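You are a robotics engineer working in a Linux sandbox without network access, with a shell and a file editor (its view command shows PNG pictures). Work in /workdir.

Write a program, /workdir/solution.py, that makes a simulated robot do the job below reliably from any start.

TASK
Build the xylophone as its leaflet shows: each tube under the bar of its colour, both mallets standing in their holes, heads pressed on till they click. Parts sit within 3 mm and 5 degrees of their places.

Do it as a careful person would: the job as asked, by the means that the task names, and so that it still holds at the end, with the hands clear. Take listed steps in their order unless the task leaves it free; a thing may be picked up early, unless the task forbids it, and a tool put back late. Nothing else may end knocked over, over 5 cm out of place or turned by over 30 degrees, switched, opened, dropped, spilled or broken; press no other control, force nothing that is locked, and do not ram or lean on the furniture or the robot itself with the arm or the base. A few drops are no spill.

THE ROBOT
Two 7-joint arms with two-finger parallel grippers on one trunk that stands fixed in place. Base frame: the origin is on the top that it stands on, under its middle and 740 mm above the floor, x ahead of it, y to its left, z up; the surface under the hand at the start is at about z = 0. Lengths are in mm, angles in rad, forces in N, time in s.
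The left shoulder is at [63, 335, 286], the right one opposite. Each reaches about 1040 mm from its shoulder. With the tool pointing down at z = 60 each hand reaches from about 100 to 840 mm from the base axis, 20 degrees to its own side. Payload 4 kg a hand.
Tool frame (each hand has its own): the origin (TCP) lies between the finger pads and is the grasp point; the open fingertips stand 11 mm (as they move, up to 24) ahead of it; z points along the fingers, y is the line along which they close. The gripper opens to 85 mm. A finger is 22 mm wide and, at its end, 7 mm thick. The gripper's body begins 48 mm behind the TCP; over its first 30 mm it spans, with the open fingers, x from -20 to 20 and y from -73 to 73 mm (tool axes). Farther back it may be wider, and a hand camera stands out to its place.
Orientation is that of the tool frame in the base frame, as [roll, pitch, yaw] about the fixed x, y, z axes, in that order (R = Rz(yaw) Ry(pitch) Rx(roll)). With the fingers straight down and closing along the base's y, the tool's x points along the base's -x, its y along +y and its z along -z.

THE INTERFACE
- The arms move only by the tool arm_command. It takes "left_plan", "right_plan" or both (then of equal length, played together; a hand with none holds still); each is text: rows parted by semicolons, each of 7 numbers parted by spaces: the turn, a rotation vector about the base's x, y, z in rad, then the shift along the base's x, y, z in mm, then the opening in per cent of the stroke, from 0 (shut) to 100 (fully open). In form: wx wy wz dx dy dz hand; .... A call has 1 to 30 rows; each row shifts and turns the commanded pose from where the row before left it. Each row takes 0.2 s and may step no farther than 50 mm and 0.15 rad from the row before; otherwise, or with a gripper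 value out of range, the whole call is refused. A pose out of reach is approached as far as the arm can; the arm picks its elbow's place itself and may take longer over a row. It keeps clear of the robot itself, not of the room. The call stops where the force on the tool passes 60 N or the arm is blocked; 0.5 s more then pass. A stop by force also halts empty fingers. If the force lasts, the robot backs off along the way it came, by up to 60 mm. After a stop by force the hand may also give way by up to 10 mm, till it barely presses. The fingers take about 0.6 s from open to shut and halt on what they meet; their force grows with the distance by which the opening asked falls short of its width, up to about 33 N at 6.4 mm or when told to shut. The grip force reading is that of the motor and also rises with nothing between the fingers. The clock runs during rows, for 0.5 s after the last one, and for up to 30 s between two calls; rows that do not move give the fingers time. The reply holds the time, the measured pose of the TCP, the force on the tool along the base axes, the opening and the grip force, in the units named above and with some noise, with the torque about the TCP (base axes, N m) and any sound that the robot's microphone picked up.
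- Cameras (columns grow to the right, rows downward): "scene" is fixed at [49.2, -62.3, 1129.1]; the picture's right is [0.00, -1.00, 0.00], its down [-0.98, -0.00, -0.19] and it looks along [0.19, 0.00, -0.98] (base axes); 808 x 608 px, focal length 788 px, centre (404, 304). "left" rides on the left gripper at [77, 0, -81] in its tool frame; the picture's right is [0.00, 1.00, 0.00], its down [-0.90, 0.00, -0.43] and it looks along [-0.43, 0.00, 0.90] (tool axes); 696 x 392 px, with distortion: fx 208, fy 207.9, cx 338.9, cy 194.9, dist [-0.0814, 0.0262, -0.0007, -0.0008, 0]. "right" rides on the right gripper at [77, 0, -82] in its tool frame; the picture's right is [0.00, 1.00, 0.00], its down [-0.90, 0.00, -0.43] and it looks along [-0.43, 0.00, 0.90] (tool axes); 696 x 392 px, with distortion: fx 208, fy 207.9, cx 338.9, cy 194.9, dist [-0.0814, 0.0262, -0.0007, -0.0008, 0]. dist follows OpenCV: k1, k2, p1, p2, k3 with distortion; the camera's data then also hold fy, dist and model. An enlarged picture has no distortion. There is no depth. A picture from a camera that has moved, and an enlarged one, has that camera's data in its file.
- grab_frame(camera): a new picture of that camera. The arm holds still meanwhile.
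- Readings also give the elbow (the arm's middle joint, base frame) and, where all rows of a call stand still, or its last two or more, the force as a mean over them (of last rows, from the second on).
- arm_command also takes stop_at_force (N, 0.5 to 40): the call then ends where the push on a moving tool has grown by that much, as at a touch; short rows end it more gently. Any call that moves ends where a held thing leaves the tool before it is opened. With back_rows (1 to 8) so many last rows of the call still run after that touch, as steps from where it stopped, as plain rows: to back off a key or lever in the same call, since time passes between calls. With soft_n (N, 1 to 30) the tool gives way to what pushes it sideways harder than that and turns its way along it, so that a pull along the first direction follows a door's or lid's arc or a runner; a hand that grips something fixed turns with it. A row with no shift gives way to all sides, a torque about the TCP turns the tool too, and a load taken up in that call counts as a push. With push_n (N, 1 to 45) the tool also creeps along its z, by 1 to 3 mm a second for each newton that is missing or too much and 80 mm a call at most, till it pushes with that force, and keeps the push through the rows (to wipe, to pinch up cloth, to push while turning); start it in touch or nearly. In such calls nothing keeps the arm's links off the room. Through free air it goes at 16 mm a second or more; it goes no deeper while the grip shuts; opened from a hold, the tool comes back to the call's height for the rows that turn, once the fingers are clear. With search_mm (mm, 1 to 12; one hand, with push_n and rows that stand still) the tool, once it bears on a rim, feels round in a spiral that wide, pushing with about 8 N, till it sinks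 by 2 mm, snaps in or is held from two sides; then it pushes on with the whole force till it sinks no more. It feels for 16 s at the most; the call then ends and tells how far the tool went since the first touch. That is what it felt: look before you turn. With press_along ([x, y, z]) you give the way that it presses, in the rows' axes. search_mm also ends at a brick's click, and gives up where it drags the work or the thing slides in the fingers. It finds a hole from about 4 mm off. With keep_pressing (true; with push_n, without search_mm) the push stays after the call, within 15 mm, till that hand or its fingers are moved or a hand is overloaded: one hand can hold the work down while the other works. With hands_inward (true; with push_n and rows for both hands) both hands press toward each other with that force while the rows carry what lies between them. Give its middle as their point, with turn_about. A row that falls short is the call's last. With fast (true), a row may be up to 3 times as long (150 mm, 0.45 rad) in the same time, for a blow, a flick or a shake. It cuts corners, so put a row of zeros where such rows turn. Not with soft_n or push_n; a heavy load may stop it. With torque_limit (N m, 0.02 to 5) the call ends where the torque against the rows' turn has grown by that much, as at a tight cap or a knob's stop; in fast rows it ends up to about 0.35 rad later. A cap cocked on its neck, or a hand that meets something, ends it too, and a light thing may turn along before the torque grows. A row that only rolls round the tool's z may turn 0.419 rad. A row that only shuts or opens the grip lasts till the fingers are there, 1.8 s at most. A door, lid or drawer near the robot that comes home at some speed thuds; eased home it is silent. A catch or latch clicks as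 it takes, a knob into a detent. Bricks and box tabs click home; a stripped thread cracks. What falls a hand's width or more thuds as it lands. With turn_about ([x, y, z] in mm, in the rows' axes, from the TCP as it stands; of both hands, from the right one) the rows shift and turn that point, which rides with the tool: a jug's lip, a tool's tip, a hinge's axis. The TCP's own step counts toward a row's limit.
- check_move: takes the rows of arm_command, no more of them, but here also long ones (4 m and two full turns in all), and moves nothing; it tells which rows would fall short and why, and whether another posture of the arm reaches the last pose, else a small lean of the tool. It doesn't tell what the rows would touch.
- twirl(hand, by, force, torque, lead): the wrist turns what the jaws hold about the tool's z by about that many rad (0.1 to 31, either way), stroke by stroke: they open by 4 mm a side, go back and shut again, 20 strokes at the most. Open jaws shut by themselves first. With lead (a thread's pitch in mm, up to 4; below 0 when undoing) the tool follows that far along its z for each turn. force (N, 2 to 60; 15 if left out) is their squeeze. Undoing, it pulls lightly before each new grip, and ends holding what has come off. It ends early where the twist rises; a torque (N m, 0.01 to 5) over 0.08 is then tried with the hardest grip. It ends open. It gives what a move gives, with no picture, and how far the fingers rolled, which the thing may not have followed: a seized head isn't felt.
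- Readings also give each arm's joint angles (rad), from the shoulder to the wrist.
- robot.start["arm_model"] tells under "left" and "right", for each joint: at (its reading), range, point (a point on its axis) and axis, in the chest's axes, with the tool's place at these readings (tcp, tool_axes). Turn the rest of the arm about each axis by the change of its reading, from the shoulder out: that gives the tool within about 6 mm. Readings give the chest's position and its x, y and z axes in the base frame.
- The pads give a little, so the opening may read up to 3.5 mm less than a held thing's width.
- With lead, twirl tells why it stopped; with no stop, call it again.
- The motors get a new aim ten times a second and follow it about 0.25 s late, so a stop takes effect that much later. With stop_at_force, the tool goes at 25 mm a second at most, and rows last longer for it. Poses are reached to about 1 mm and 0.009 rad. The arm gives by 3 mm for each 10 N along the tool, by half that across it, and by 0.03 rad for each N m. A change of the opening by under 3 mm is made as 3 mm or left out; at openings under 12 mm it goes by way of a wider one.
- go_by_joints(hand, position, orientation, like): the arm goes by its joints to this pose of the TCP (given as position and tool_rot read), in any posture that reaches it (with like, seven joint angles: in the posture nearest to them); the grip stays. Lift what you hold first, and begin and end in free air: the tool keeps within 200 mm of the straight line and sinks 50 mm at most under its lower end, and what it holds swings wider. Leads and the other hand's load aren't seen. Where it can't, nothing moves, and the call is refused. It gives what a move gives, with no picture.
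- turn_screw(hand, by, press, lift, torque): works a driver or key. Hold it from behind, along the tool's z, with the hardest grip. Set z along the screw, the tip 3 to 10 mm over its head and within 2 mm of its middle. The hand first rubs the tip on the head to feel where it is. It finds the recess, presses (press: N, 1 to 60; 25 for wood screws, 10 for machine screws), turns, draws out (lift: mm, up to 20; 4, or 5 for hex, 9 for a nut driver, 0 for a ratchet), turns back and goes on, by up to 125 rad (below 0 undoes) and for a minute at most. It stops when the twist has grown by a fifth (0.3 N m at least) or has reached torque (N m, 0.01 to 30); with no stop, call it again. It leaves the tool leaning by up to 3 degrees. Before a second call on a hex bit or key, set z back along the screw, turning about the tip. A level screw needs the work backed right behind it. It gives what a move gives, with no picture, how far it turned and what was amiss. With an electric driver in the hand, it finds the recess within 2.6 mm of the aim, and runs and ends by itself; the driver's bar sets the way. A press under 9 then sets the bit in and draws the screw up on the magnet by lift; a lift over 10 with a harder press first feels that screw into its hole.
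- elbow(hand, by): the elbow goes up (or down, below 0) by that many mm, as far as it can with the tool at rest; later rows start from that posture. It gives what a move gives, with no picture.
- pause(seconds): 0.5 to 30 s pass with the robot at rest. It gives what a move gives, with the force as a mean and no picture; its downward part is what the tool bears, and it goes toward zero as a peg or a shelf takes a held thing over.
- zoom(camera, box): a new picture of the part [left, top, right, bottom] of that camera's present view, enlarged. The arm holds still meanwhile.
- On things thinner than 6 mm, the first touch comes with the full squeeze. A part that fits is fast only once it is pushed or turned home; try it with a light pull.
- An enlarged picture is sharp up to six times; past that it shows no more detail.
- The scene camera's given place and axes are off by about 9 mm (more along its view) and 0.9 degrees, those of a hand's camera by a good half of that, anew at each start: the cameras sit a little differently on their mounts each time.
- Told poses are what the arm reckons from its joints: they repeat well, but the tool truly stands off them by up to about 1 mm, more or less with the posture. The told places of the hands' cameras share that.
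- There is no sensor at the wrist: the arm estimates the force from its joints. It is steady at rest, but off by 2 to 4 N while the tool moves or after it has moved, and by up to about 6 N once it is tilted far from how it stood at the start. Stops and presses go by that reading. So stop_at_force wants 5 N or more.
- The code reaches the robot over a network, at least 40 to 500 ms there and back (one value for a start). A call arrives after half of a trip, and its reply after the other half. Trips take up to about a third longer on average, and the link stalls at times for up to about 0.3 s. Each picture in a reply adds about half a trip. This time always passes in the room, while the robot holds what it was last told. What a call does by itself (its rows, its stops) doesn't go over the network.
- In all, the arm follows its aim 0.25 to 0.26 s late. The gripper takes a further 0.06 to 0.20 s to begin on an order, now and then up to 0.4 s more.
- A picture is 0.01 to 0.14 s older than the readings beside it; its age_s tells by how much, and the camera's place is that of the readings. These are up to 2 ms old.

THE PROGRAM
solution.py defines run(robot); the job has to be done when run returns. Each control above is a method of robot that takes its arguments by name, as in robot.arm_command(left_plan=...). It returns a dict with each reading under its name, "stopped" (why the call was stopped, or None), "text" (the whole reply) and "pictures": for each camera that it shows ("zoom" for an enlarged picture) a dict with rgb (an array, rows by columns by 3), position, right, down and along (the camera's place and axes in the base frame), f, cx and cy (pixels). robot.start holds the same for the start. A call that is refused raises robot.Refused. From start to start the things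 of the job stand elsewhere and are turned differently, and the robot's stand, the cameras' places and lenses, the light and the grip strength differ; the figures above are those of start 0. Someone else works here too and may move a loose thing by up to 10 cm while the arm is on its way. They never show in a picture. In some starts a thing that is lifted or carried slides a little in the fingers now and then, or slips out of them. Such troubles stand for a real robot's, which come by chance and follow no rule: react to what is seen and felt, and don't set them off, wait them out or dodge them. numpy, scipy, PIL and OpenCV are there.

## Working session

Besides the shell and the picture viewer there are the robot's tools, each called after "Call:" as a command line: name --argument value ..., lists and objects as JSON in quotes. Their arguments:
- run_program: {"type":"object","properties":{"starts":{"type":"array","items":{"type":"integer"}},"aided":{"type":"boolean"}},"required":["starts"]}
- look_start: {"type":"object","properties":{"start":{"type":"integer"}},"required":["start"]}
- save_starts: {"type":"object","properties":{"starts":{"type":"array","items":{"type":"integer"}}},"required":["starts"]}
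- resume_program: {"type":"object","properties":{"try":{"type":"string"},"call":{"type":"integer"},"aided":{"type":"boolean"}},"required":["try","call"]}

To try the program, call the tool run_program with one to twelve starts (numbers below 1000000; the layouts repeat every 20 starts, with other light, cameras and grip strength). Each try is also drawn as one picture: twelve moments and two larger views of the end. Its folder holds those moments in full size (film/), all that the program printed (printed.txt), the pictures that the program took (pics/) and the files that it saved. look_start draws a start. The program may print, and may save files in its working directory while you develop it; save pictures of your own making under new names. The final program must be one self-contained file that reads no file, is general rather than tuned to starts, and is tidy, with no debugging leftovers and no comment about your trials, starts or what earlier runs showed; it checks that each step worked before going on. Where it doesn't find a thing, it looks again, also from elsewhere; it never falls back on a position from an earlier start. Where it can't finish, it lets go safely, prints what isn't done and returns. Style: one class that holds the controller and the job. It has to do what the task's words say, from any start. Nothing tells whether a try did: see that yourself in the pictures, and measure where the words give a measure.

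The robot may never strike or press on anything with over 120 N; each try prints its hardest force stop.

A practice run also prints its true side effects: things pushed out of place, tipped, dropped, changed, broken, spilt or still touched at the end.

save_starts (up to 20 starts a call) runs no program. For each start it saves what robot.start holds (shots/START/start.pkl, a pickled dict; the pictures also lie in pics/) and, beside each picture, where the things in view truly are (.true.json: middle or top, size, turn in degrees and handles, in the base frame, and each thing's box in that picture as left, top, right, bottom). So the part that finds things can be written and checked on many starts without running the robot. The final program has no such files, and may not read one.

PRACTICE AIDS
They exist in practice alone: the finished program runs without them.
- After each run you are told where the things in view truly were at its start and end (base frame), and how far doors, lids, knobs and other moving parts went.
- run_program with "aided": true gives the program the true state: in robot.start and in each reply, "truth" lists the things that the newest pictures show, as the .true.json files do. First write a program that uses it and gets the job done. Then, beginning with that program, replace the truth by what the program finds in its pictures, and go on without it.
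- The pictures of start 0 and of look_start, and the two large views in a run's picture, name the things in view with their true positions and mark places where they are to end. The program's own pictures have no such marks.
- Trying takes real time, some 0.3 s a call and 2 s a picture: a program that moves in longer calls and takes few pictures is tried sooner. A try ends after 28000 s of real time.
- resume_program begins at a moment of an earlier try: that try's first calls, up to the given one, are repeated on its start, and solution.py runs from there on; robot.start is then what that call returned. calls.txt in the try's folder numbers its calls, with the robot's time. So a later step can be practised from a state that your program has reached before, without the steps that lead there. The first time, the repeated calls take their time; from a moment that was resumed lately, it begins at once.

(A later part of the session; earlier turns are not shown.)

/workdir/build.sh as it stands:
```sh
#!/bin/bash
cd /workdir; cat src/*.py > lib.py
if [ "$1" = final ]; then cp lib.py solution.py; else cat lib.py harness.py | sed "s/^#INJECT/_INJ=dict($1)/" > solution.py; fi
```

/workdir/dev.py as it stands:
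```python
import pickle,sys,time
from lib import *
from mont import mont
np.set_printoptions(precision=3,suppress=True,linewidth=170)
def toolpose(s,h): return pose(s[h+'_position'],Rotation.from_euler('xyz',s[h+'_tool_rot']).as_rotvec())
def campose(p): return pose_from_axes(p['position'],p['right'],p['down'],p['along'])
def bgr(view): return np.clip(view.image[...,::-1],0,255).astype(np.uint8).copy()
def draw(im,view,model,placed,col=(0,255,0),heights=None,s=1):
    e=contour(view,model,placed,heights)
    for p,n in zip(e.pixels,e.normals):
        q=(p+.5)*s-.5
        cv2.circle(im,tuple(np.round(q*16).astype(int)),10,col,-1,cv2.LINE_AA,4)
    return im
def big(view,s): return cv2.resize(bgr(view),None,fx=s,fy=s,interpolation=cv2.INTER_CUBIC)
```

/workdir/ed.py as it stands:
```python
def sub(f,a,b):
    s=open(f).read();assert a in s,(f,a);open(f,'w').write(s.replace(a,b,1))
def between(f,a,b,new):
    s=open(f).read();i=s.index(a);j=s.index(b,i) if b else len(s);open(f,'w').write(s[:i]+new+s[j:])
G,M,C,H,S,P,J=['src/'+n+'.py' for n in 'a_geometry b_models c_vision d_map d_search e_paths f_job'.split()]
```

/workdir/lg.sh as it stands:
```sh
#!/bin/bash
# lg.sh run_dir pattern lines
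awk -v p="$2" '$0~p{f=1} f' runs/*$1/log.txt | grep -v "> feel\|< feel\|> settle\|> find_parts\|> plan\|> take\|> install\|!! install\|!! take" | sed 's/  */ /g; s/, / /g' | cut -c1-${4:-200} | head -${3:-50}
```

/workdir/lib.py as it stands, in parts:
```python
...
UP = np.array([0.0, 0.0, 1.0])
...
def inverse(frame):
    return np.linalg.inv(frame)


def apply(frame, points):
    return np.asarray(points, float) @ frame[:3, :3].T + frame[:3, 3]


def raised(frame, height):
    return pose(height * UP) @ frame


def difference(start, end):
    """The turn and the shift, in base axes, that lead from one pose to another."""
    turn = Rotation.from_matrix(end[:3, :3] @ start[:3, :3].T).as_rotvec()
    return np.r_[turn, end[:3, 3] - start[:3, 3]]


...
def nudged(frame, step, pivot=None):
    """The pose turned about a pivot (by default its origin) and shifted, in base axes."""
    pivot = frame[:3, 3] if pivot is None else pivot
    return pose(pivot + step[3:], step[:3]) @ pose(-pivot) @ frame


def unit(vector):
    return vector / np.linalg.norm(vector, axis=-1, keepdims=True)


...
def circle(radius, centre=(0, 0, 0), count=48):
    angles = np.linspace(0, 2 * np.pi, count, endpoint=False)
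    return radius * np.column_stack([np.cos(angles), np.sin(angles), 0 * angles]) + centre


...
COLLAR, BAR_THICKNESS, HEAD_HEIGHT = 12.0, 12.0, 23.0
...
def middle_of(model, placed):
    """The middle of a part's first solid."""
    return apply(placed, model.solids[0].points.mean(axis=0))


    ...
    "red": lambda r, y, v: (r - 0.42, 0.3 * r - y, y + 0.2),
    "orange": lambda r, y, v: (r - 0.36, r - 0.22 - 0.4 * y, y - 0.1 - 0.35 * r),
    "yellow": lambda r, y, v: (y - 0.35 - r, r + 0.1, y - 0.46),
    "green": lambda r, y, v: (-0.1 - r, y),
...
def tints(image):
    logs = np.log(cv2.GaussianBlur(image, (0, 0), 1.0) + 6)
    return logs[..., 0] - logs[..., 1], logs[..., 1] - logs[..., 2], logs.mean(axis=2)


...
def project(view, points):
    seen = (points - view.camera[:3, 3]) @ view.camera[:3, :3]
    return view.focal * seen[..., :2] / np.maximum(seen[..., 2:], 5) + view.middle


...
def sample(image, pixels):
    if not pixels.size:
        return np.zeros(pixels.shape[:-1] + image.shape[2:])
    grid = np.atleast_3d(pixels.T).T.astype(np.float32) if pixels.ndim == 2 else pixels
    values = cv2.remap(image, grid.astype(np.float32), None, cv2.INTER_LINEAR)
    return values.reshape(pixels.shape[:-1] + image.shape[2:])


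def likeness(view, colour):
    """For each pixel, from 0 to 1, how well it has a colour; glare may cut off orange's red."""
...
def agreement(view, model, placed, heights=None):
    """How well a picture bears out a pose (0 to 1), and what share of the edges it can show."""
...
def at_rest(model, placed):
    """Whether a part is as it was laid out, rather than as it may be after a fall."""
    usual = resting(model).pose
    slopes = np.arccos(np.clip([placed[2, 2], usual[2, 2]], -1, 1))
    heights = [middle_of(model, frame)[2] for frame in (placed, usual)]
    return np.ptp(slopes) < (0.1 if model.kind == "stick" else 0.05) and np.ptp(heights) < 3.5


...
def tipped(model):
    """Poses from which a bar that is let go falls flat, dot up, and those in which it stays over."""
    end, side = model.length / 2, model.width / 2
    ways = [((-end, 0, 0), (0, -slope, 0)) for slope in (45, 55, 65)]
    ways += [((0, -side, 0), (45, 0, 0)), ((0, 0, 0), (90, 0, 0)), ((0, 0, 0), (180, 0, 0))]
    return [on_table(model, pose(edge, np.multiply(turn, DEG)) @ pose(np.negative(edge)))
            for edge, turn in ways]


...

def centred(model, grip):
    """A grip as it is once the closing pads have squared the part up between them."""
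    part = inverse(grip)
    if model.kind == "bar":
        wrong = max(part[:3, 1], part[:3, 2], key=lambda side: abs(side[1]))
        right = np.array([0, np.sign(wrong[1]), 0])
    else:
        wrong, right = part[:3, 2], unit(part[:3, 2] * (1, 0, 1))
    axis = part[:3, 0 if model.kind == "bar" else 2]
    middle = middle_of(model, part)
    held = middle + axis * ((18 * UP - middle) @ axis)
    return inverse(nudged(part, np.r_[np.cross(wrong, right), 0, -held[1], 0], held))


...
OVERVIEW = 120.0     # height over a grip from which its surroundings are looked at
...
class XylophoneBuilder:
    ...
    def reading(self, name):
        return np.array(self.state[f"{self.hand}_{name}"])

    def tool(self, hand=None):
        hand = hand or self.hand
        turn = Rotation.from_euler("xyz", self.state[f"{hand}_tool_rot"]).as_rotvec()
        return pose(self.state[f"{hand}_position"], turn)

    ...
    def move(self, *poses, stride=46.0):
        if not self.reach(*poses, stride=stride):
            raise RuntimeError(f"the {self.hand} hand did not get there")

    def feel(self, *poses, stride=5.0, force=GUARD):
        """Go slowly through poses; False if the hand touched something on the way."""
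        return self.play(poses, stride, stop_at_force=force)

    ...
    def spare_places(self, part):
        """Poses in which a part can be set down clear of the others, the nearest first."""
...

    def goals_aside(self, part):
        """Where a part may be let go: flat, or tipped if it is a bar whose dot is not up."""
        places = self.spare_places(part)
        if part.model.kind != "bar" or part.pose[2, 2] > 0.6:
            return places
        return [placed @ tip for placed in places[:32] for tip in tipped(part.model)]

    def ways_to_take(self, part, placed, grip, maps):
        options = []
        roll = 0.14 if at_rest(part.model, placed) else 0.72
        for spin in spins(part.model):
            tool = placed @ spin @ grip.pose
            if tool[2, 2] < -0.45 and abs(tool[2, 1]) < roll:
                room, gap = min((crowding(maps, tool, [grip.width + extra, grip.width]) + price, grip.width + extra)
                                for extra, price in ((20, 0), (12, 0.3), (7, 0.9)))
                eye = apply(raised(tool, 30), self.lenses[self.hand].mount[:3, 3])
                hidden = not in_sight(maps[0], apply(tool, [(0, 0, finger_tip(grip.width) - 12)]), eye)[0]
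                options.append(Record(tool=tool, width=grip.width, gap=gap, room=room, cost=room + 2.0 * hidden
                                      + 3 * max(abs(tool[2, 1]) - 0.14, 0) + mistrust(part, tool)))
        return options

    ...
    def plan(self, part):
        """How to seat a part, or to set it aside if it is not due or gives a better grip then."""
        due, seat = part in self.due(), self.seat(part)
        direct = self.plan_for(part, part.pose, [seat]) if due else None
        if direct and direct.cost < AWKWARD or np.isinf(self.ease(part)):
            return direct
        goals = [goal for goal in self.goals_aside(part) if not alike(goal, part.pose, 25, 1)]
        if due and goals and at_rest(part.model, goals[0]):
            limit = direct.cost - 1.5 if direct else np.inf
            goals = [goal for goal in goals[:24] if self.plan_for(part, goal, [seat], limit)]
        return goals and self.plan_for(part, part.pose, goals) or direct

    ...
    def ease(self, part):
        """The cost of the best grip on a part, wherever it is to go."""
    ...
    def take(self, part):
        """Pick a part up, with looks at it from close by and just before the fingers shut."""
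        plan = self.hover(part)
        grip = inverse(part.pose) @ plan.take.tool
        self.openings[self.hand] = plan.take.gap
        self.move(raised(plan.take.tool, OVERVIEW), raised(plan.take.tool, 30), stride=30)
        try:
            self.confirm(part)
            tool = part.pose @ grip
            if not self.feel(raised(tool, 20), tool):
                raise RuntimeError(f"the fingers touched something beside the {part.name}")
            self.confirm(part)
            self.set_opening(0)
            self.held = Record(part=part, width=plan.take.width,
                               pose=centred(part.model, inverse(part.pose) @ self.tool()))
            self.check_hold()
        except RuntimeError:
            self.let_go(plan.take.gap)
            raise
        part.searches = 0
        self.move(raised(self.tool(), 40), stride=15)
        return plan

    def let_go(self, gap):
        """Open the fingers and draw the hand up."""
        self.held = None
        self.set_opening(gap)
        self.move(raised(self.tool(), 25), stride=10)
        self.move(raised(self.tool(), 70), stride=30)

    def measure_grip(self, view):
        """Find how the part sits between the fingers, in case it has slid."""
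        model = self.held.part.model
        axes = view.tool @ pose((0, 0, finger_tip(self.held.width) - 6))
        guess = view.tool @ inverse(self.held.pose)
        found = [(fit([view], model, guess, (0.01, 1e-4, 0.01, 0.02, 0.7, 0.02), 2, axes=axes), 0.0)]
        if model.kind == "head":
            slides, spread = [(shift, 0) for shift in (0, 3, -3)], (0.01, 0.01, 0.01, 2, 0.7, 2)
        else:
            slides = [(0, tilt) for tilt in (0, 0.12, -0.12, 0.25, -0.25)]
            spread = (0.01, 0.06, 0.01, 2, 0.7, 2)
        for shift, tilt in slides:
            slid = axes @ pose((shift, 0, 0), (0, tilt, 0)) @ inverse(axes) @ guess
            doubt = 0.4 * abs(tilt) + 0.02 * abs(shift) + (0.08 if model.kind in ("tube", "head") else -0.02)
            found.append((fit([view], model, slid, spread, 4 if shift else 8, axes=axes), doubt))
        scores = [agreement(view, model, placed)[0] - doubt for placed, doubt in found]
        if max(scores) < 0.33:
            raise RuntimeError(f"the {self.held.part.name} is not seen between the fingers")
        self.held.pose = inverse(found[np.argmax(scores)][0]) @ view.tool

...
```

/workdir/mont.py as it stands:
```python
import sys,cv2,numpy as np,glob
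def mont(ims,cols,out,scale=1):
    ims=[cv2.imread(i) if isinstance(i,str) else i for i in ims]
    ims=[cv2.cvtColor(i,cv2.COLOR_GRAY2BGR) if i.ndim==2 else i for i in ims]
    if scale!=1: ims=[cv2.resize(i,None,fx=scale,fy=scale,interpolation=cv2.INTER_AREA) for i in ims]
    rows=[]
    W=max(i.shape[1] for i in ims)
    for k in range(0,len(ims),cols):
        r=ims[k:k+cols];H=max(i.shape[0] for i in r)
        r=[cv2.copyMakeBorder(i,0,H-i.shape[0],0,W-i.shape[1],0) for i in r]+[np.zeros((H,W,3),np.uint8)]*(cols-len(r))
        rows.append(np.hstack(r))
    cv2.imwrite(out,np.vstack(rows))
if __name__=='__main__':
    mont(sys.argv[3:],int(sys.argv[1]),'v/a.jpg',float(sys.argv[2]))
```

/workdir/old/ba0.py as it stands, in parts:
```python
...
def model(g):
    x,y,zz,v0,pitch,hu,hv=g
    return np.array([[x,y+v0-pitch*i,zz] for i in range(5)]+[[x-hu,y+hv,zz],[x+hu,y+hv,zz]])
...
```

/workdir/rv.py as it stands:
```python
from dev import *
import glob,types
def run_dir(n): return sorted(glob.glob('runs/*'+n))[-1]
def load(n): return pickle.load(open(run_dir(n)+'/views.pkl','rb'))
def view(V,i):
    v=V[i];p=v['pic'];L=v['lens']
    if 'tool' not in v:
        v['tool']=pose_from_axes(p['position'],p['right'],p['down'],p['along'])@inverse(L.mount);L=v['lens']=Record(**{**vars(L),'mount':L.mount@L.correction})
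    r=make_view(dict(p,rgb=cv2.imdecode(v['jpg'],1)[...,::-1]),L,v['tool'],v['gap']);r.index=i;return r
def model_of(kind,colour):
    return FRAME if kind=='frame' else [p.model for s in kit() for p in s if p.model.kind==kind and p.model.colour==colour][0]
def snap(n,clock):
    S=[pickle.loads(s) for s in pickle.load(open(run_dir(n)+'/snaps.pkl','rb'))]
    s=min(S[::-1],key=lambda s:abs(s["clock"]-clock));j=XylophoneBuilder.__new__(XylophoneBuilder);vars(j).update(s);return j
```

```bash
cd /workdir && grep -c leant runs/025_*/log.txt | tr '\n' ' '; echo; awk '$1>500' runs/025_start259/log.txt | grep -n "INJECT drop red" ; ./lg.sh 025_start259 "INJECT drop red" 300 190 | grep -v "> travel\|sits\|fit sits" | head -75
```

```text
runs/025_start258/log.txt:0 runs/025_start259/log.txt:0 runs/025_start260/log.txt:0 runs/025_start261/log.txt:0 runs/025_start262/log.txt:0 runs/025_start263/log.txt:0 runs/025_start264/log.txt:0 runs/025_start265/log.txt:0 
71: 535.1    INJECT drop red bar row 7
 535.1 INJECT drop red bar row 7
 535.1 #342 arm l 14 [377.5 95.1 195.1] F [-0.1 2.5 -1.4] gap 0.0 E639 q -0.1 0.6 -1.1 1.8 0.6 1.1 -1.2 
 539.2 !! travel RuntimeError('the red bar slipped out')
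 539.2 !! insert RuntimeError('the red bar slipped out')
 539.2 > look_for red bar
 539.2 #343 arm l 1 [377.5 95.1 195.1] F [-0.2 2.5 -1.4] gap 85.2 E639 q -0.1 0.6 -1.1 1.8 0.6 1.1 -1.2 
 540.6 #345 arm l 8 [406.8 70.7 223.3] F [0.2 0.6 -2.5] gap 85.2 E607 q -0.1 0.7 -1.3 1.6 0.7 1.3 -0.7 
 543.1 TRUE red-dot bar [380.0 73.0 108.0] 89.0 136
 543.1 #348 arm l 18 [387.6 132.6 223.9] F [-0.1 2.3 -0.6] gap 85.2 E679 q -0.0 0.4 -0.8 1.8 0.3 1.1 -2.2 
 547.6 #351 arm l 30 [346.3 84.3 224.2] F [-0.4 2.7 0.0] gap 85.2 E544 q -0.2 0.9 -1.7 1.8 0.9 1.5 0.6 
 554.6 #352 arm l 5 [342.6 79.7 223.7] F [-1.1 2.4 0.0] gap 85.2 E520 q -0.1 1.0 -1.8 1.8 1.0 1.6 0.9 
 556.2 < find_parts []
 556.2 #355 arm l 11 [371.8 57.2 224.2] F [0.1 3.0 -0.6] gap 85.2 E572 q -0.1 0.8 -1.5 1.7 0.8 1.4 0.1 
 559.8 #358 arm l 19 [412.9 106.8 223.0] F [0.5 0.5 -0.3] gap 85.2 E647 q -0.1 0.6 -1.0 1.7 0.5 1.2 -1.4 
 564.5 #361 arm l 21 [358.3 128.3 223.2] F [0.2 1.1 -1.2] gap 85.2 E691 q 0.1 0.3 -0.6 1.9 0.2 1.0 -2.9 
 569.6 > find_fallen red bar [view88,view89,view90,view91,view92,view93] [377.5 95.1 0. ]
 569.6 > choose [blue bar,red bar]
 569.6 < plan {hand=left take={tool=<391.6 88.7 124.8|-17 56> width=28.00 gap=35.00 room=0.90 cost=2.56} leave={tool=<448.2 259.7 77.8|-90 85> goal=<448.2 239.7 77.8|0 57> drop=0 cost=2.92} 
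 569.6 < choose red bar
 569.6 < plan {hand=left take={tool=<391.6 88.7 124.8|-17 56> width=28.00 gap=35.00 room=0.90 cost=2.56} leave={tool=<448.2 259.7 77.8|-90 85> goal=<448.2 239.7 77.8|0 57> drop=0 cost=2.92} 
 569.6 #364 arm l 6 [360.7 120.8 218.4] F [-1.5 0.3 1.5] gap 85.2 E679 q -0.1 0.4 -0.7 1.8 0.1 1.1 -2.5 
 588.0 #365 arm l 7 [364.4 110.0 216.1] F [-2.4 1.6 -0.5] gap 85.2 E649 q -0.2 0.5 -0.9 1.8 0.1 1.1 -1.9 
 590.0 #366 arm l 7 [370.3 100.9 220.6] F [-1.2 1.9 0.7] gap 85.2 E596 q -0.4 0.8 -1.1 1.7 0.1 1.2 -1.5 
 592.0 #367 arm l 7 [378.9 93.2 229.8] F [-2.6 0.3 -0.5] gap 85.2 E521 q -0.4 1.0 -1.3 1.6 0.2 1.3 -1.0 
 594.0 #368 arm l 7 [391.4 89.1 244.6] F [-1.9 1.2 1.3] gap 85.2 E435 q -0.4 1.2 -1.4 1.4 0.2 1.5 -0.6 
 596.1 #369 arm l 2 [391.4 89.2 244.7] F [-2.0 1.0 1.1] gap 85.2 E436 q -0.4 1.2 -1.4 1.4 0.2 1.5 -0.6 
 597.1 < find_parts [second head]
 597.1 fit confirm bar view94 at [379. 77.6 112.9] d [-0. 0.003 -0.005] [-1. 0.2 -0.1] agree 0.51 0.79
 597.1 #371 arm l 6 [390.6 88.6 154.4] F [-2.5 2.0 1.1] gap 35.7 E380 q -0.4 1.4 -1.3 1.5 0.3 1.4 -0.5 
 599.3 fit confirm bar view95 at [379.9 77.3 112.8] d [ 0. 0.001 -0.002] [ 0.9 -0.3 -0. ] agree 0.51 0.67
 599.3 #373 arm l 8 {'stop_at_force': 8.0} [391.9 88.1 124.5] F [-0.2 1.7 -0.8] gap 35.7 E362 q -0.4 1.4 -1.3 1.5 0.4 1.3 -0.4 
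 601.7 TRUE red-dot bar [380.0 79.0 108.0] 163.0 90
 601.7 fit confirm bar view96 at [381.3 79. 111.3] d [ 0. 0.001 -0.064] [ 1.5 1.7 -1.5] agree 0.58 0.51
 601.7 #375 arm l 1 [392.6 91.9 124.4] F [0.2 9.7 0.8] gap 12.0 E366 q -0.4 1.4 -1.3 1.5 0.4 1.4 -0.4 
 603.2 > let_go 35.00
 603.2 #376 arm l 1 [392.6 92.1 124.3] F [-0.3 2.1 0.5] gap 35.7 E367 q -0.4 1.4 -1.3 1.5 0.4 1.4 -0.4 
 604.6 #377 arm l 4 [392.5 90.4 149.4] F [-2.4 0.6 0.4] gap 35.7 E384 q -0.4 1.3 -1.3 1.5 0.3 1.4 -0.5 
 606.0 #378 arm l 4 [392.1 89.0 219.9] F [-0.9 1.1 1.8] gap 35.7 E425 q -0.4 1.2 -1.4 1.4 0.2 1.5 -0.5 
 607.4 > look_for red bar
 607.4 #379 arm l 1 [392.2 89.1 219.7] F [-1.0 1.0 1.6] gap 84.9 E426 q -0.4 1.2 -1.4 1.4 0.2 1.5 -0.5 
 608.6 #381 arm l 6 [397.2 74.8 206.0] F [-1.6 1.1 0.8] gap 84.9 E503 q -0.3 1.0 -1.4 1.5 0.4 1.3 -0.5 
 610.7 #382 arm l 7 [421.8 67.1 223.3] F [-0.7 2.0 -0.4] gap 84.9 E598 q -0.1 0.7 -1.3 1.6 0.7 1.3 -0.6 
 612.7 #383 arm l 2 [421.8 67.1 223.2] F [-0.8 2.0 -0.4] gap 84.9 E598 q -0.1 0.7 -1.3 1.6 0.7 1.3 -0.6 
 613.8 TRUE red resonator tube [380.0 93.0 51.0] 141.0 0
 613.8 TRUE red-dot bar [380.0 80.0 108.0] -90.0 48
 613.8 TRUE orange resonator tube [379.0 51.0 55.0] 90.0 0
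 613.8 TRUE orange-dot bar [379.0 50.0 100.0] 90.0 0
 613.8 TRUE yellow resonator tube [378.0 10.0 59.0] 141.0 0
 613.8 TRUE yellow-dot bar [379.0 9.0 100.0] -90.0 0
 613.8 TRUE green resonator tube [378.0 -32.0 64.0] 14.0 0
 613.8 TRUE green-dot bar [378.0 -32.0 100.0] -90.0 0
 613.8 TRUE blue resonator tube [378.0 -75.0 67.0] 16.0 0
 613.8 TRUE xylophone frame [378.0 -12.0 57.0] -90.0 0
 613.8 #386 arm l 18 [402.2 128.1 222.7] F [-1.5 1.5 1.3] gap 84.9 E673 q -0.1 0.4 -0.8 1.8 0.3 1.1 -2.2 
 618.3 #389 arm l 30 [364.6 81.9 222.6] F [-1.6 2.7 0.2] gap 84.9 E543 q -0.2 0.9 -1.7 1.8 0.9 1.5 0.4 
 625.2 #390 arm l 7 [358.0 73.4 222.8] F [-1.0 1.3 0.1] gap 84.9 E511 q -0.1 1.0 -1.8 1.8 1.0 1.6 0.9 
 627.2 < find_parts []
 627.2 #393 arm l 11 [388.3 53.0 222.8] F [-1.5 2.1 -1.5] gap 84.9 E556 q -0.1 0.9 -1.5 1.7 0.9 1.5 0.1 
 630.8 #396 arm l 19 [428.8 103.3 222.0] F [-1.1 1.7 1.1] gap 84.9 E636 q -0.1 0.6 -1.1 1.7 0.6 1.2 -1.4 
 635.5 #399 arm l 21 [371.8 124.7 223.0] F [-0.9 1.6 0.3] gap 84.9 E686 q 0.1 0.3 -0.6 1.8 0.2 1.1 -3.0 
 640.6 > find_fallen red bar [view97,view98,view99,view100,view101,view102] [392.6 91.9 0. ]
 640.6 > choose [blue bar,red bar]
 640.6 < plan {hand=right take={tool=<346.7 -427.0 26.9|0 0> width=28.00 gap=48.00 room=0.00 cost=0.26} leave={tool=<378.5 -72.8 120.9|0 0> goal=<378.5 -72.8 94.0|0 57> drop=6 cost=2.26} cos
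 640.6 < choose blue bar
 640.6 < plan {hand=right take={tool=<346.7 -427.0 26.9|0 0> width=28.00 gap=48.00 room=0.00 cost=0.26} leave={tool=<378.5 -72.8 120.9|0 0> goal=<378.5 -72.8 94.0|0 57> drop=6 cost=2.26} cos
 640.6 #402 arm l 24 [149.3 650.4 400.8] F [-1.7 0.4 -1.4] gap 84.9 E705 q -1.2 0.0 0.1 1.5 -0.0 1.6 0.0 
 675.5 #404 arm r 13 [346.3 -426.9 146.3] F [-0.6 -2.2 0.3] gap 85.2 E691 q -0.7 0.3 -0.5 2.2 0.2 0.7 0.1 
 678.8 < find_parts [blue bar,second head]
 678.8 #406 arm r 6 [348.1 -428.5 56.2] F [-1.8 -1.6 0.4] gap 48.3 E655 q -0.6 0.5 -0.3 2.3 0.4 0.4 -0.1 
 681.0 fit confirm bar view104 at [ 349. -428.2 -0. ] d [-0. -0. 0.] [ 0.1 0.1 -0. ] agree 0.98 1.00
 681.0 #408 arm r 7 {'stop_at_force': 8.0} [349.0 -427.7 26.8] F [0.1 -0.4 1.2] gap 48.3 E637 q -0.5 0.6 -0.2 2.3 0.5 0.3 -0.1 
 683.2 fit confirm bar view105 at [ 349.3 -428.2 0. ] d [-0. -0. 0.] [ 0.3 -0. 0. ] agree 0.99 1.00
 683.2 #410 arm r 1 [349.0 -427.8 27.1] F [-0.3 -0.3 1.3] gap 27.9 E638 q -0.5 0.6 -0.2 2.3 0.5 0.3 -0.1 
 684.7 #411 arm r 4 [349.1 -428.2 67.2] F [-1.2 -0.9 0.2] gap 27.9 E661 q -0.6 0.5 -0.3 2.3 0.4 0.4 -0.1 
 686.1 < take {hand=right take={tool=<349.0 -428.3 26.9|0 0> width=28.00 gap=48.00 room=0.00 cost=0.26} leave={tool=<378.5 -72.8 120.9|0 0> goal=<378.5 -72.8 94.0|0 57> drop=6 cost=2.26} cos
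```

```bash
cd /workdir && grep -n -B14 "not seen between" runs/025_start265/log.txt | grep -v "!! aim" | sed 's/  */ /g; s/, / /g' | cut -c1-170 | grep "fit\|TRUE\|!!" | head -50
```

```text
517- 341.0 fit confirm bar view67 at [221.2 -54.9 -0. ] d [-0. -0. -0.001] [ 0. 0.1 -0. ] agree 0.98 0.68
524- 348.1 TRUE orange-dot bar [379.0 53.0 174.0] -90.0 0
525- 348.1 fit measure_grip bar view68 at [378.4 52.9 168.4] d [-0. -0. -0.003] [-0. -0. -0.] agree -0.19 0.61
526- 348.1 fit measure_grip bar view68 at [378.2 52.9 167.8] d [ 0. -0.003 -0.003] [-0.2 -0. -0.6] agree -0.33 0.61
527- 348.1 fit measure_grip bar view68 at [378.3 52.9 167.7] d [ 0. 0.108 -0.004] [-1. 0. -4.3] agree -0.37 0.61
528- 348.1 fit measure_grip bar view68 at [378.1 52.9 167.8] d [ 0. -0.115 -0.003] [1. 0. 3.1] agree -0.31 0.61
529- 348.1 fit measure_grip bar view68 at [379.1 52.9 168.1] d [-0.001 0.182 0.003] [-0.6 -0. -8. ] agree -0.54 0.60
530- 348.1 fit measure_grip bar view68 at [378. 52.9 167.9] d [ 0. -0.232 -0.002] [ 2.8 -0. 6.8] agree -0.16 0.60
531: 348.1 !! insert RuntimeError('the orange bar is not seen between the fingers')
849- 537.5 fit confirm head view103 at [ 357.1 -217.3 0.2] d [ 0. -0. 0.002] [0.6 0.1 0.2] agree 0.80 1.00
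851- 539.6 fit confirm head view104 at [ 357.7 -217.2 0.7] d [-0. -0. 0.004] [0.5 0.1 0.7] agree 0.69 1.00
858- 548.3 TRUE mallet head [411.0 -126.0 268.0] -174.0 0
859- 548.3 fit measure_grip head view105 at [ 409.4 -125.4 256. ] d [-0.001 0. 0. ] [-0.1 -0.4 0. ] agree 0.33 0.53
860- 548.3 fit measure_grip head view105 at [ 409.6 -125.5 256.9] d [ 0. -0.001 -0. ] [ 0.1 -0.5 0.9] agree 0.38 0.45
861- 548.3 fit measure_grip head view105 at [ 409.3 -125.4 257.4] d [-0. -0.002 0. ] [ 2.7 -1.2 1.4] agree 0.38 0.46
862- 548.3 fit measure_grip head view105 at [ 409.9 -125.6 256.4] d [ 0.001 0. -0. ] [-2.4 0.2 0.4] agree 0.35 0.45
863: 548.3 !! insert RuntimeError('the first head is not seen between the fingers')
```

```bash
cd /workdir && python vw.py 025_start265 67 68 105 106 && cp v/a.jpg v/b.jpg && python vw.py 025_start259 88 91 94 96 97 99; cat vw.py
```

```text
"""python vw.py run_dir idx... : montage of logged views with fitted edges"""
import sys,pickle,cv2,numpy as np
from mont import mont
def load(d): return pickle.load(open(d+'/views.pkl','rb'))
if __name__=='__main__':
    import glob
    d=glob.glob('runs/*'+sys.argv[1])[-1] if not sys.argv[1].startswith('runs') else sys.argv[1]
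    V,F=load(d);ims=[];args=sys.argv[2:];raw='raw' in args;big='big' in args
    for i in [int(a) for a in args if a.lstrip('-').isdigit()]:
        i%=len(V);im=cv2.imdecode(V[i]['jpg'],1)
        if big: im=cv2.resize(im,None,fx=2,fy=2,interpolation=cv2.INTER_CUBIC)
        s=2 if big else 1
        for k,f in enumerate([f for f in F if f[0]==i]):
            if raw: break
            for p in f[6]: cv2.circle(im,tuple(np.round(((p+.5)*s-.5)*16).astype(int)),12,[(0,255,0),(255,0,255),(0,255,255),(255,255,0)][k%4],-1,cv2.LINE_AA,4)
        cv2.putText(im,str(i),(5,20),0,.7,(0,0,255),2);ims.append(im)
    mont(ims,1 if big else 2,'v/a.jpg')
```

View /workdir/v/b.jpg

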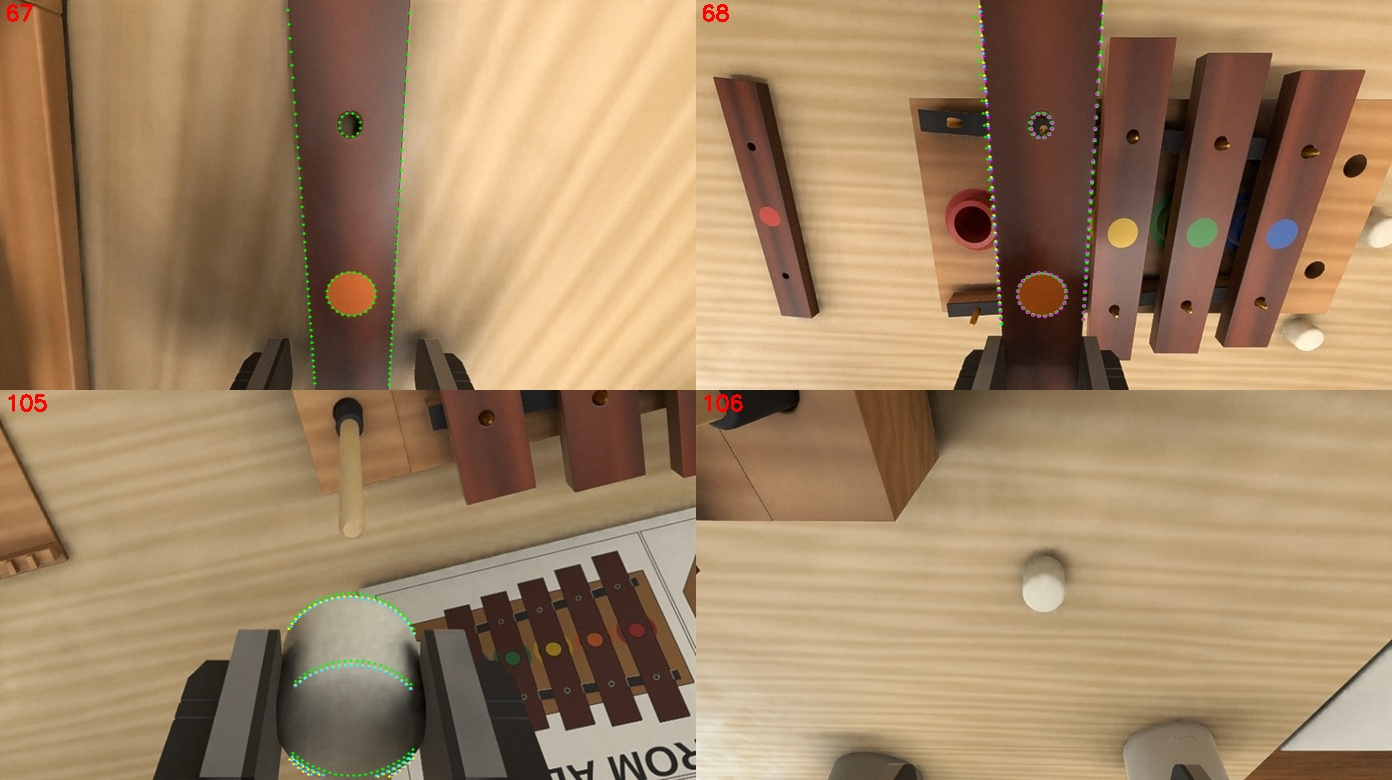

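View /workdir/v/a.jpg

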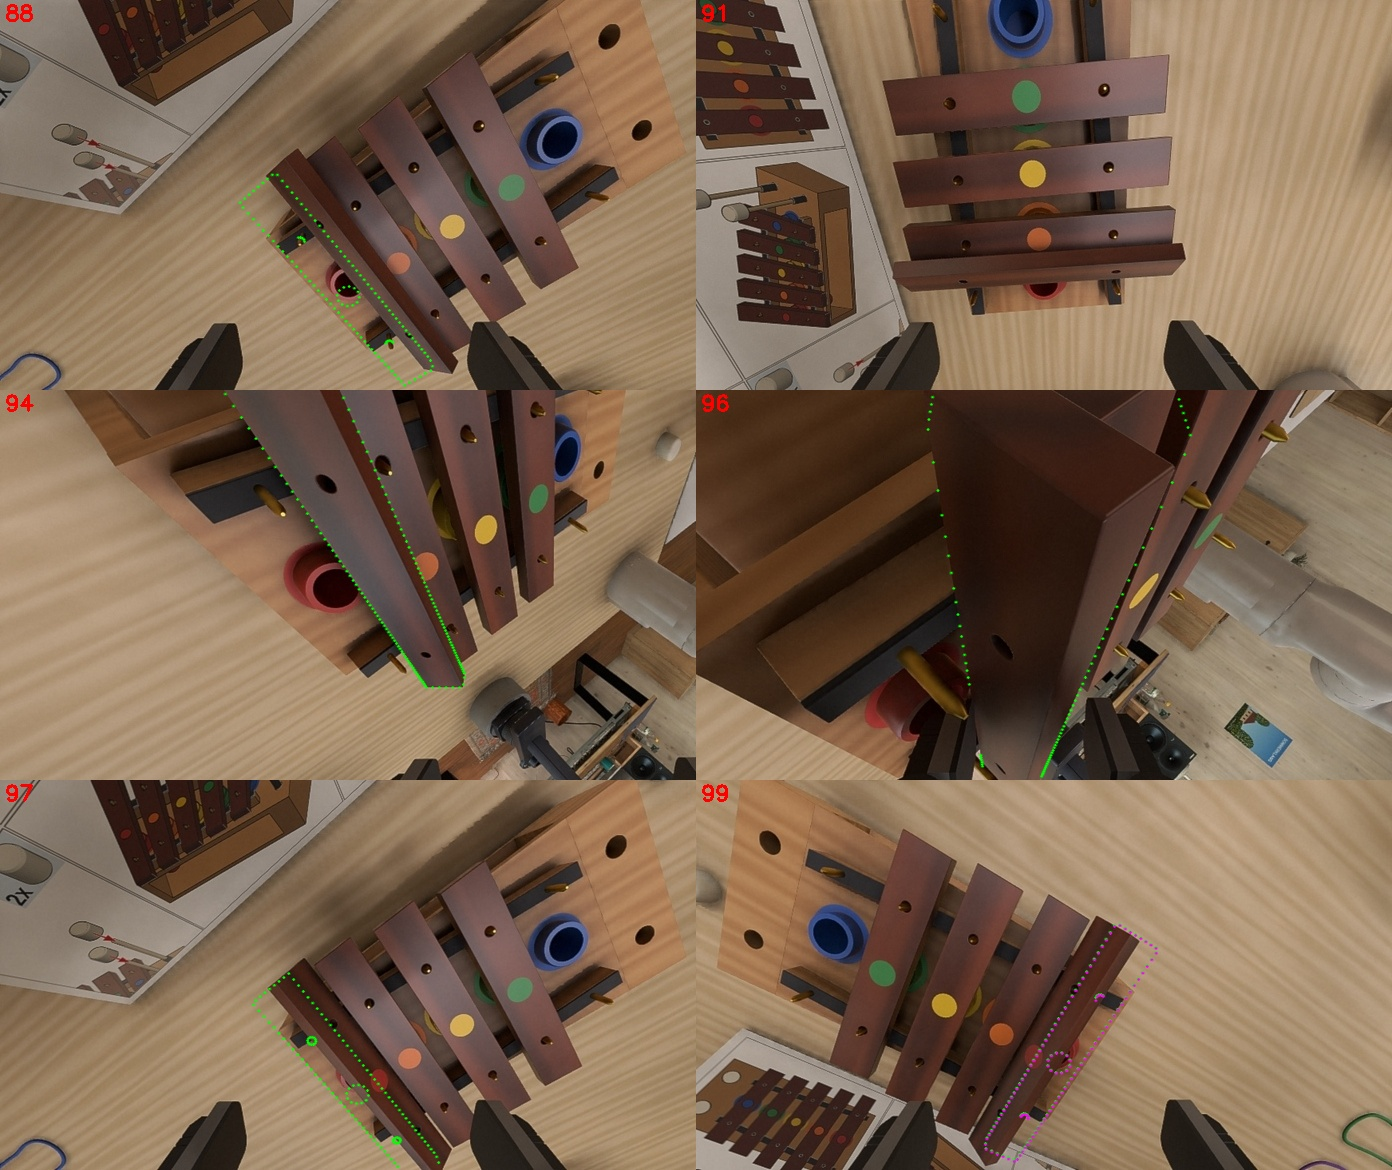

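```bash
cd /workdir && cat > t40.py <<'EOF'
from rv import *
import lib,glob,collections
rows=[];sc=collections.defaultdict(list)
for d in sorted(glob.glob('runs/02[02345]_start*')+glob.glob('runs/01[56]_start*')):
    try: V,F=pickle.load(open(d+'/views.pkl','rb'))
    except Exception as e: continue
    done=set()
    for i,who,kind,colour,guess,r,pix in F:
        if who not in('confirm','measure_grip','sits') or (i,kind,colour) in done or kind not in('bar','tube','head'): continue
        done.add((i,kind,colour))
        if who=='sits' and np.abs(guess-r)[:3,3].max()>1: continue
        m=model_of(kind,colour)
        if kind=='head':
            if who=='measure_grip': sc['head'].append(agreement(view(V,i),m,r)[0])
            continue
        v=view(V,i)
        if kind=='bar':
            if r[2,2]<.95: continue
            pts=apply(r,circle(4,(0,0,12),8))
        else:
            if who!='confirm': continue
            pts=apply(r,circle(12.6,(0,0,m.height),16))
        px=project(v,pts);ok=sample(v.free,px)>.9
        if ok.sum()<5: continue
        t=tints(v.image);vv=t[2]-np.percentile(t[2][::4,::4],65)
        f=lambda im:np.median(sample(np.float32(im),px)[ok])
        rows.append((d[5:],i,who,kind,colour,f(t[0])-v.lens.cast[0],f(t[1])-v.lens.cast[1],f(vv),f(likeness(v,colour)),f(v.image[...,0])))
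pickle.dump(rows,open('dots.pkl','wb'))
print(np.sort(sc['head'])[:20].round(2),len(sc['head']))
EOF
time python t40.py && python - <<'EOF'
import pickle,numpy as np,cv2
rows=pickle.load(open('/workdir/dots.pkl','rb'))
im=np.full((900,1000,3),255,np.uint8)
C=dict(red=(0,0,255),orange=(0,140,255),yellow=(0,200,200),green=(0,160,0),blue=(255,0,0))
P=lambda r,y:(int(300+r*400),int(650-y*300))
for x in np.arange(-.5,1.6,.25): cv2.line(im,P(x,-1),P(x,2.2),(220,)*3);cv2.putText(im,'%.2f'%x,P(x,-.75),0,.4,0)
for x in np.arange(-.75,2.2,.25): cv2.line(im,P(-1,x),P(2,x),(220,)*3);cv2.putText(im,'%.2f'%x,P(-.72,x),0,.4,0)
for d,i,who,kind,c,r,y,v,l,R in rows:
    cv2.circle(im,P(r,y),3,C[c],-1 if kind=='bar' else 1)
    if l<.5: cv2.circle(im,P(r,y),6,(0,0,0),1)
cv2.imwrite('/workdir/v/a.jpg',im)
print(len(rows),sum(r[8]<.5 for r in rows))
EOF
```

```text
[0.34 0.34 0.37 0.38 0.39 0.4  0.42 0.43 0.44 0.44 0.44 0.44 0.44 0.46 0.46 0.47 0.48 0.49 0.49 0.5 ] 199
2490 79
real	1m14.980s
user	1m10.205s
sys	0m4.651s
```

View /workdir/v/a.jpg

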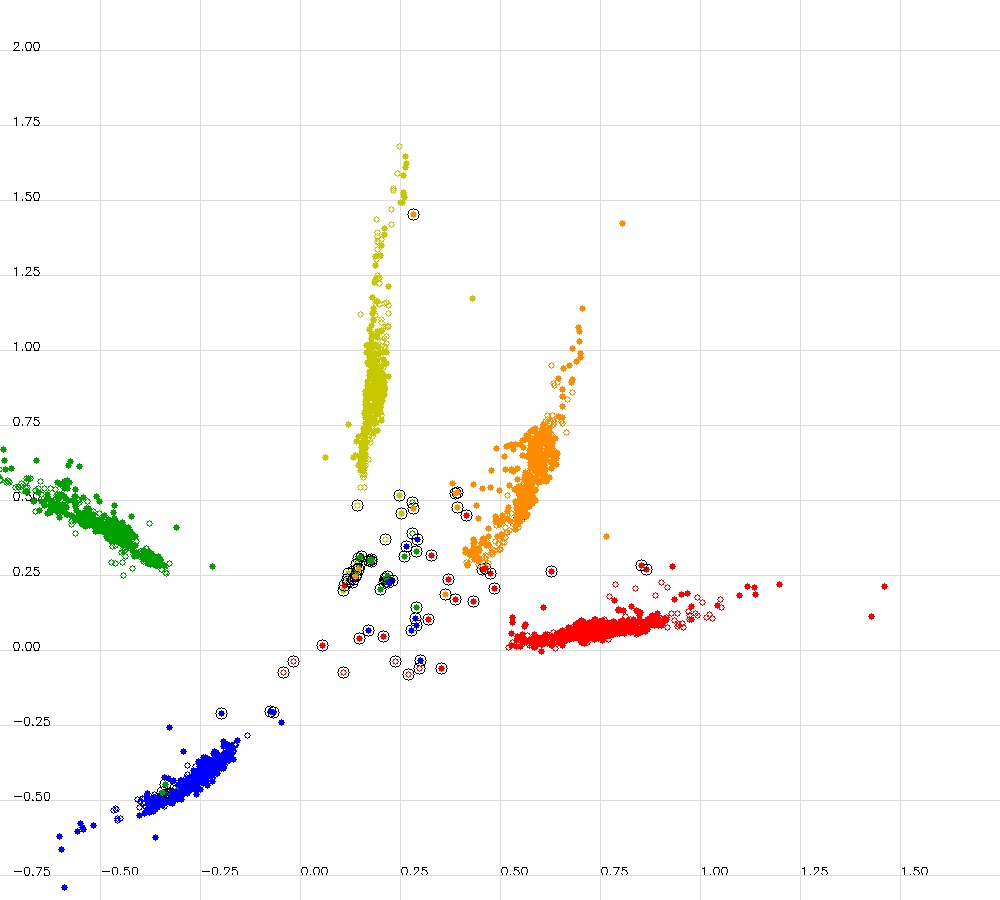

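```bash
cd /workdir && cat > p6.py <<'EOF'
from ed import *
sub(C,'r - 0.22 - 0.4 * y, y - 0.1','r - 0.22 - 0.4 * np.minimum(y, 0.95), y - 0.1')
sub(C,'(y - 0.35 - r, r + 0.1, y - 0.46)','(y - 0.35 - r, r + 0.1, y - 0.46, 0.55 - r)')
sub(J,'if max(scores) < 0.33:','if max(scores) < 0.22:')
between(J,'    def goals_aside(self, part):','    def ways_to_take(','''    def goals_aside(self, part):
        """Where a part may be let go: flat, or also tipped if it is a bar that has fallen."""
        places = self.spare_places(part)
        if part.model.kind != "bar" or at_rest(part.model, part.pose):
            return places
        return [placed @ tip for placed in places[:32] for tip in tipped(part.model)]

''')
sub(J,'if due and goals and at_rest(part.model, goals[0]):','if due and at_rest(part.model, part.pose):')
sub(P,'''    """Poses from which a bar that is let go falls flat, dot up, and those in which it stays over."""''',
'''    """Poses in which a bar can be let go: it lies or falls flat, dot up, or else it stays over."""''')
sub(P,'for slope in (45, 55, 65)]','for slope in (0, 45, 55, 65)]')
between(P,'def centred(model, grip):',None,'''def width_held(model, gap):
    """The width of a part that fits an opening best, as a bar may roll between the closing pads."""
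    widths = (model.width, BAR_THICKNESS) if model.kind == "bar" else (model.width,)
    return min(widths, key=lambda width: abs(width - gap))


def centred(model, grip, width):
    """A grip as it is once the closing pads have squared the part up between them."""
    part = inverse(grip)
    if model.kind == "bar":
        wrong = part[:3, 1 if width == model.width else 2]
        right = np.array([0, np.copysign(1, wrong[1]), 0])
    else:
        wrong, right = part[:3, 2], unit(part[:3, 2] * (1, 0, 1))
    turn = np.cross(wrong, right) / np.sinc(np.arccos(min(wrong @ right, 1)) / np.pi)
    axis = part[:3, 0 if model.kind == "bar" else 2]
    middle = middle_of(model, part)
    held = middle + axis * ((18 * UP - middle) @ axis)
    return inverse(nudged(part, np.r_[turn, 0, -held[1], 0], held))
''')
sub(J,'''            self.held = Record(part=part, width=plan.take.width,
                               pose=centred(part.model, inverse(part.pose) @ self.tool()))
''','''            width = width_held(part.model, self.reading("finger_gap"))
            self.held = Record(part=part, width=width,
                               pose=centred(part.model, inverse(part.pose) @ self.tool(), width))
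''')
EOF
python p6.py && ./build.sh && cat > t41.py <<'EOF'
from rv import *
import lib
j=snap('025_start259',900);p=[q for q in j.parts if q.name=='red bar'][0]
for t in (800,850,900,950,1000):
    j=snap('025_start259',t);p=[q for q in j.parts if q.name=='red bar'][0]
    if p.pose is None: continue
    p.failures=[]
    print(j.clock,middle_of(p.model,p.pose).round(1),np.degrees(np.arccos(p.pose[2,2])).round(),j.ease(p))
    pl=j.plan(p);print(pl and (pl.hand,pl.cost,pl.take.width,pl.take.tool[:3,3].round(),pl.take.tool[:3,2].round(2),pl.leave.goal[2,2]))
EOF
python t41.py
```

```text
(no output)
```

```bash
cd /workdir && sed -i 's/for t in (800,850,900,950,1000):/for t in [s["clock"] for s in map(pickle.loads,pickle.load(open("runs\/025_start259\/snaps.pkl","rb"))) if s["clock"]>560]:/' t41.py && python t41.py; grep "TRUE red-dot" runs/025_start259/log.txt | tail -2
```

```text
569.6 [380.   73.3 108.6] 136.0 2.660294569956578
('left', np.float64(6.273552472854941), 28.0, array([392.,  89., 125.]), array([-0.65, -0.52, -0.55]), np.float64(0.5735764363510462))
640.6 [379.5  80.1 108.8] 46.0 1.7793962801506418
('left', np.float64(3.5749352850343117), 12.0, array([380., 101., 130.]), array([-0.  , -0.69, -0.72]), np.float64(0.7071067811865476))
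686.1 [379.5  80.1 108.8] 46.0 1.7793962801506418
('left', np.float64(4.574935285034312), 12.0, array([380., 101., 130.]), array([-0.  , -0.69, -0.72]), np.float64(0.7071067811865476))
1167.0 [380.   80.4 108.2] 44.0 1.8607864245636847
('left', np.float64(4.656196974016382), 12.0, array([380., 101., 129.]), array([ 0.  , -0.72, -0.7 ]), np.float64(0.7071067811865476))
 613.8      TRUE red-dot bar [380.0, 80.0, 108.0] -90.0 48
 700.0      TRUE red-dot bar [380.0, 80.0, 108.0] -90.0 47
```

```bash
cd /workdir && cat > p6.py <<'EOF'
from ed import *
sub(G,'''def difference(start, end):''','''def drawn_back(tool, distance):
    """A tool pose moved upward, but not along the line on which the fingers close."""
    return pose(distance * unit(UP - tool[2, 1] * tool[:3, 1])) @ tool


def difference(start, end):''')
sub(J,'self.move(raised(plan.take.tool, OVERVIEW), raised(plan.take.tool, 30), stride=30)','self.move(raised(plan.take.tool, OVERVIEW), drawn_back(plan.take.tool, 30), stride=30)')
sub(J,'''            if not self.feel(raised(tool, 20), tool):''','''            if not self.feel(drawn_back(tool, 20), tool):''')
sub(J,'''        self.move(raised(self.tool(), 25), stride=10)''','''        self.move(drawn_back(self.tool(), 25), stride=10)''')
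EOF
python p6.py && ./build.sh "bar=(2,.45)" && python -c "import lib"
```

```text
(no output)
```

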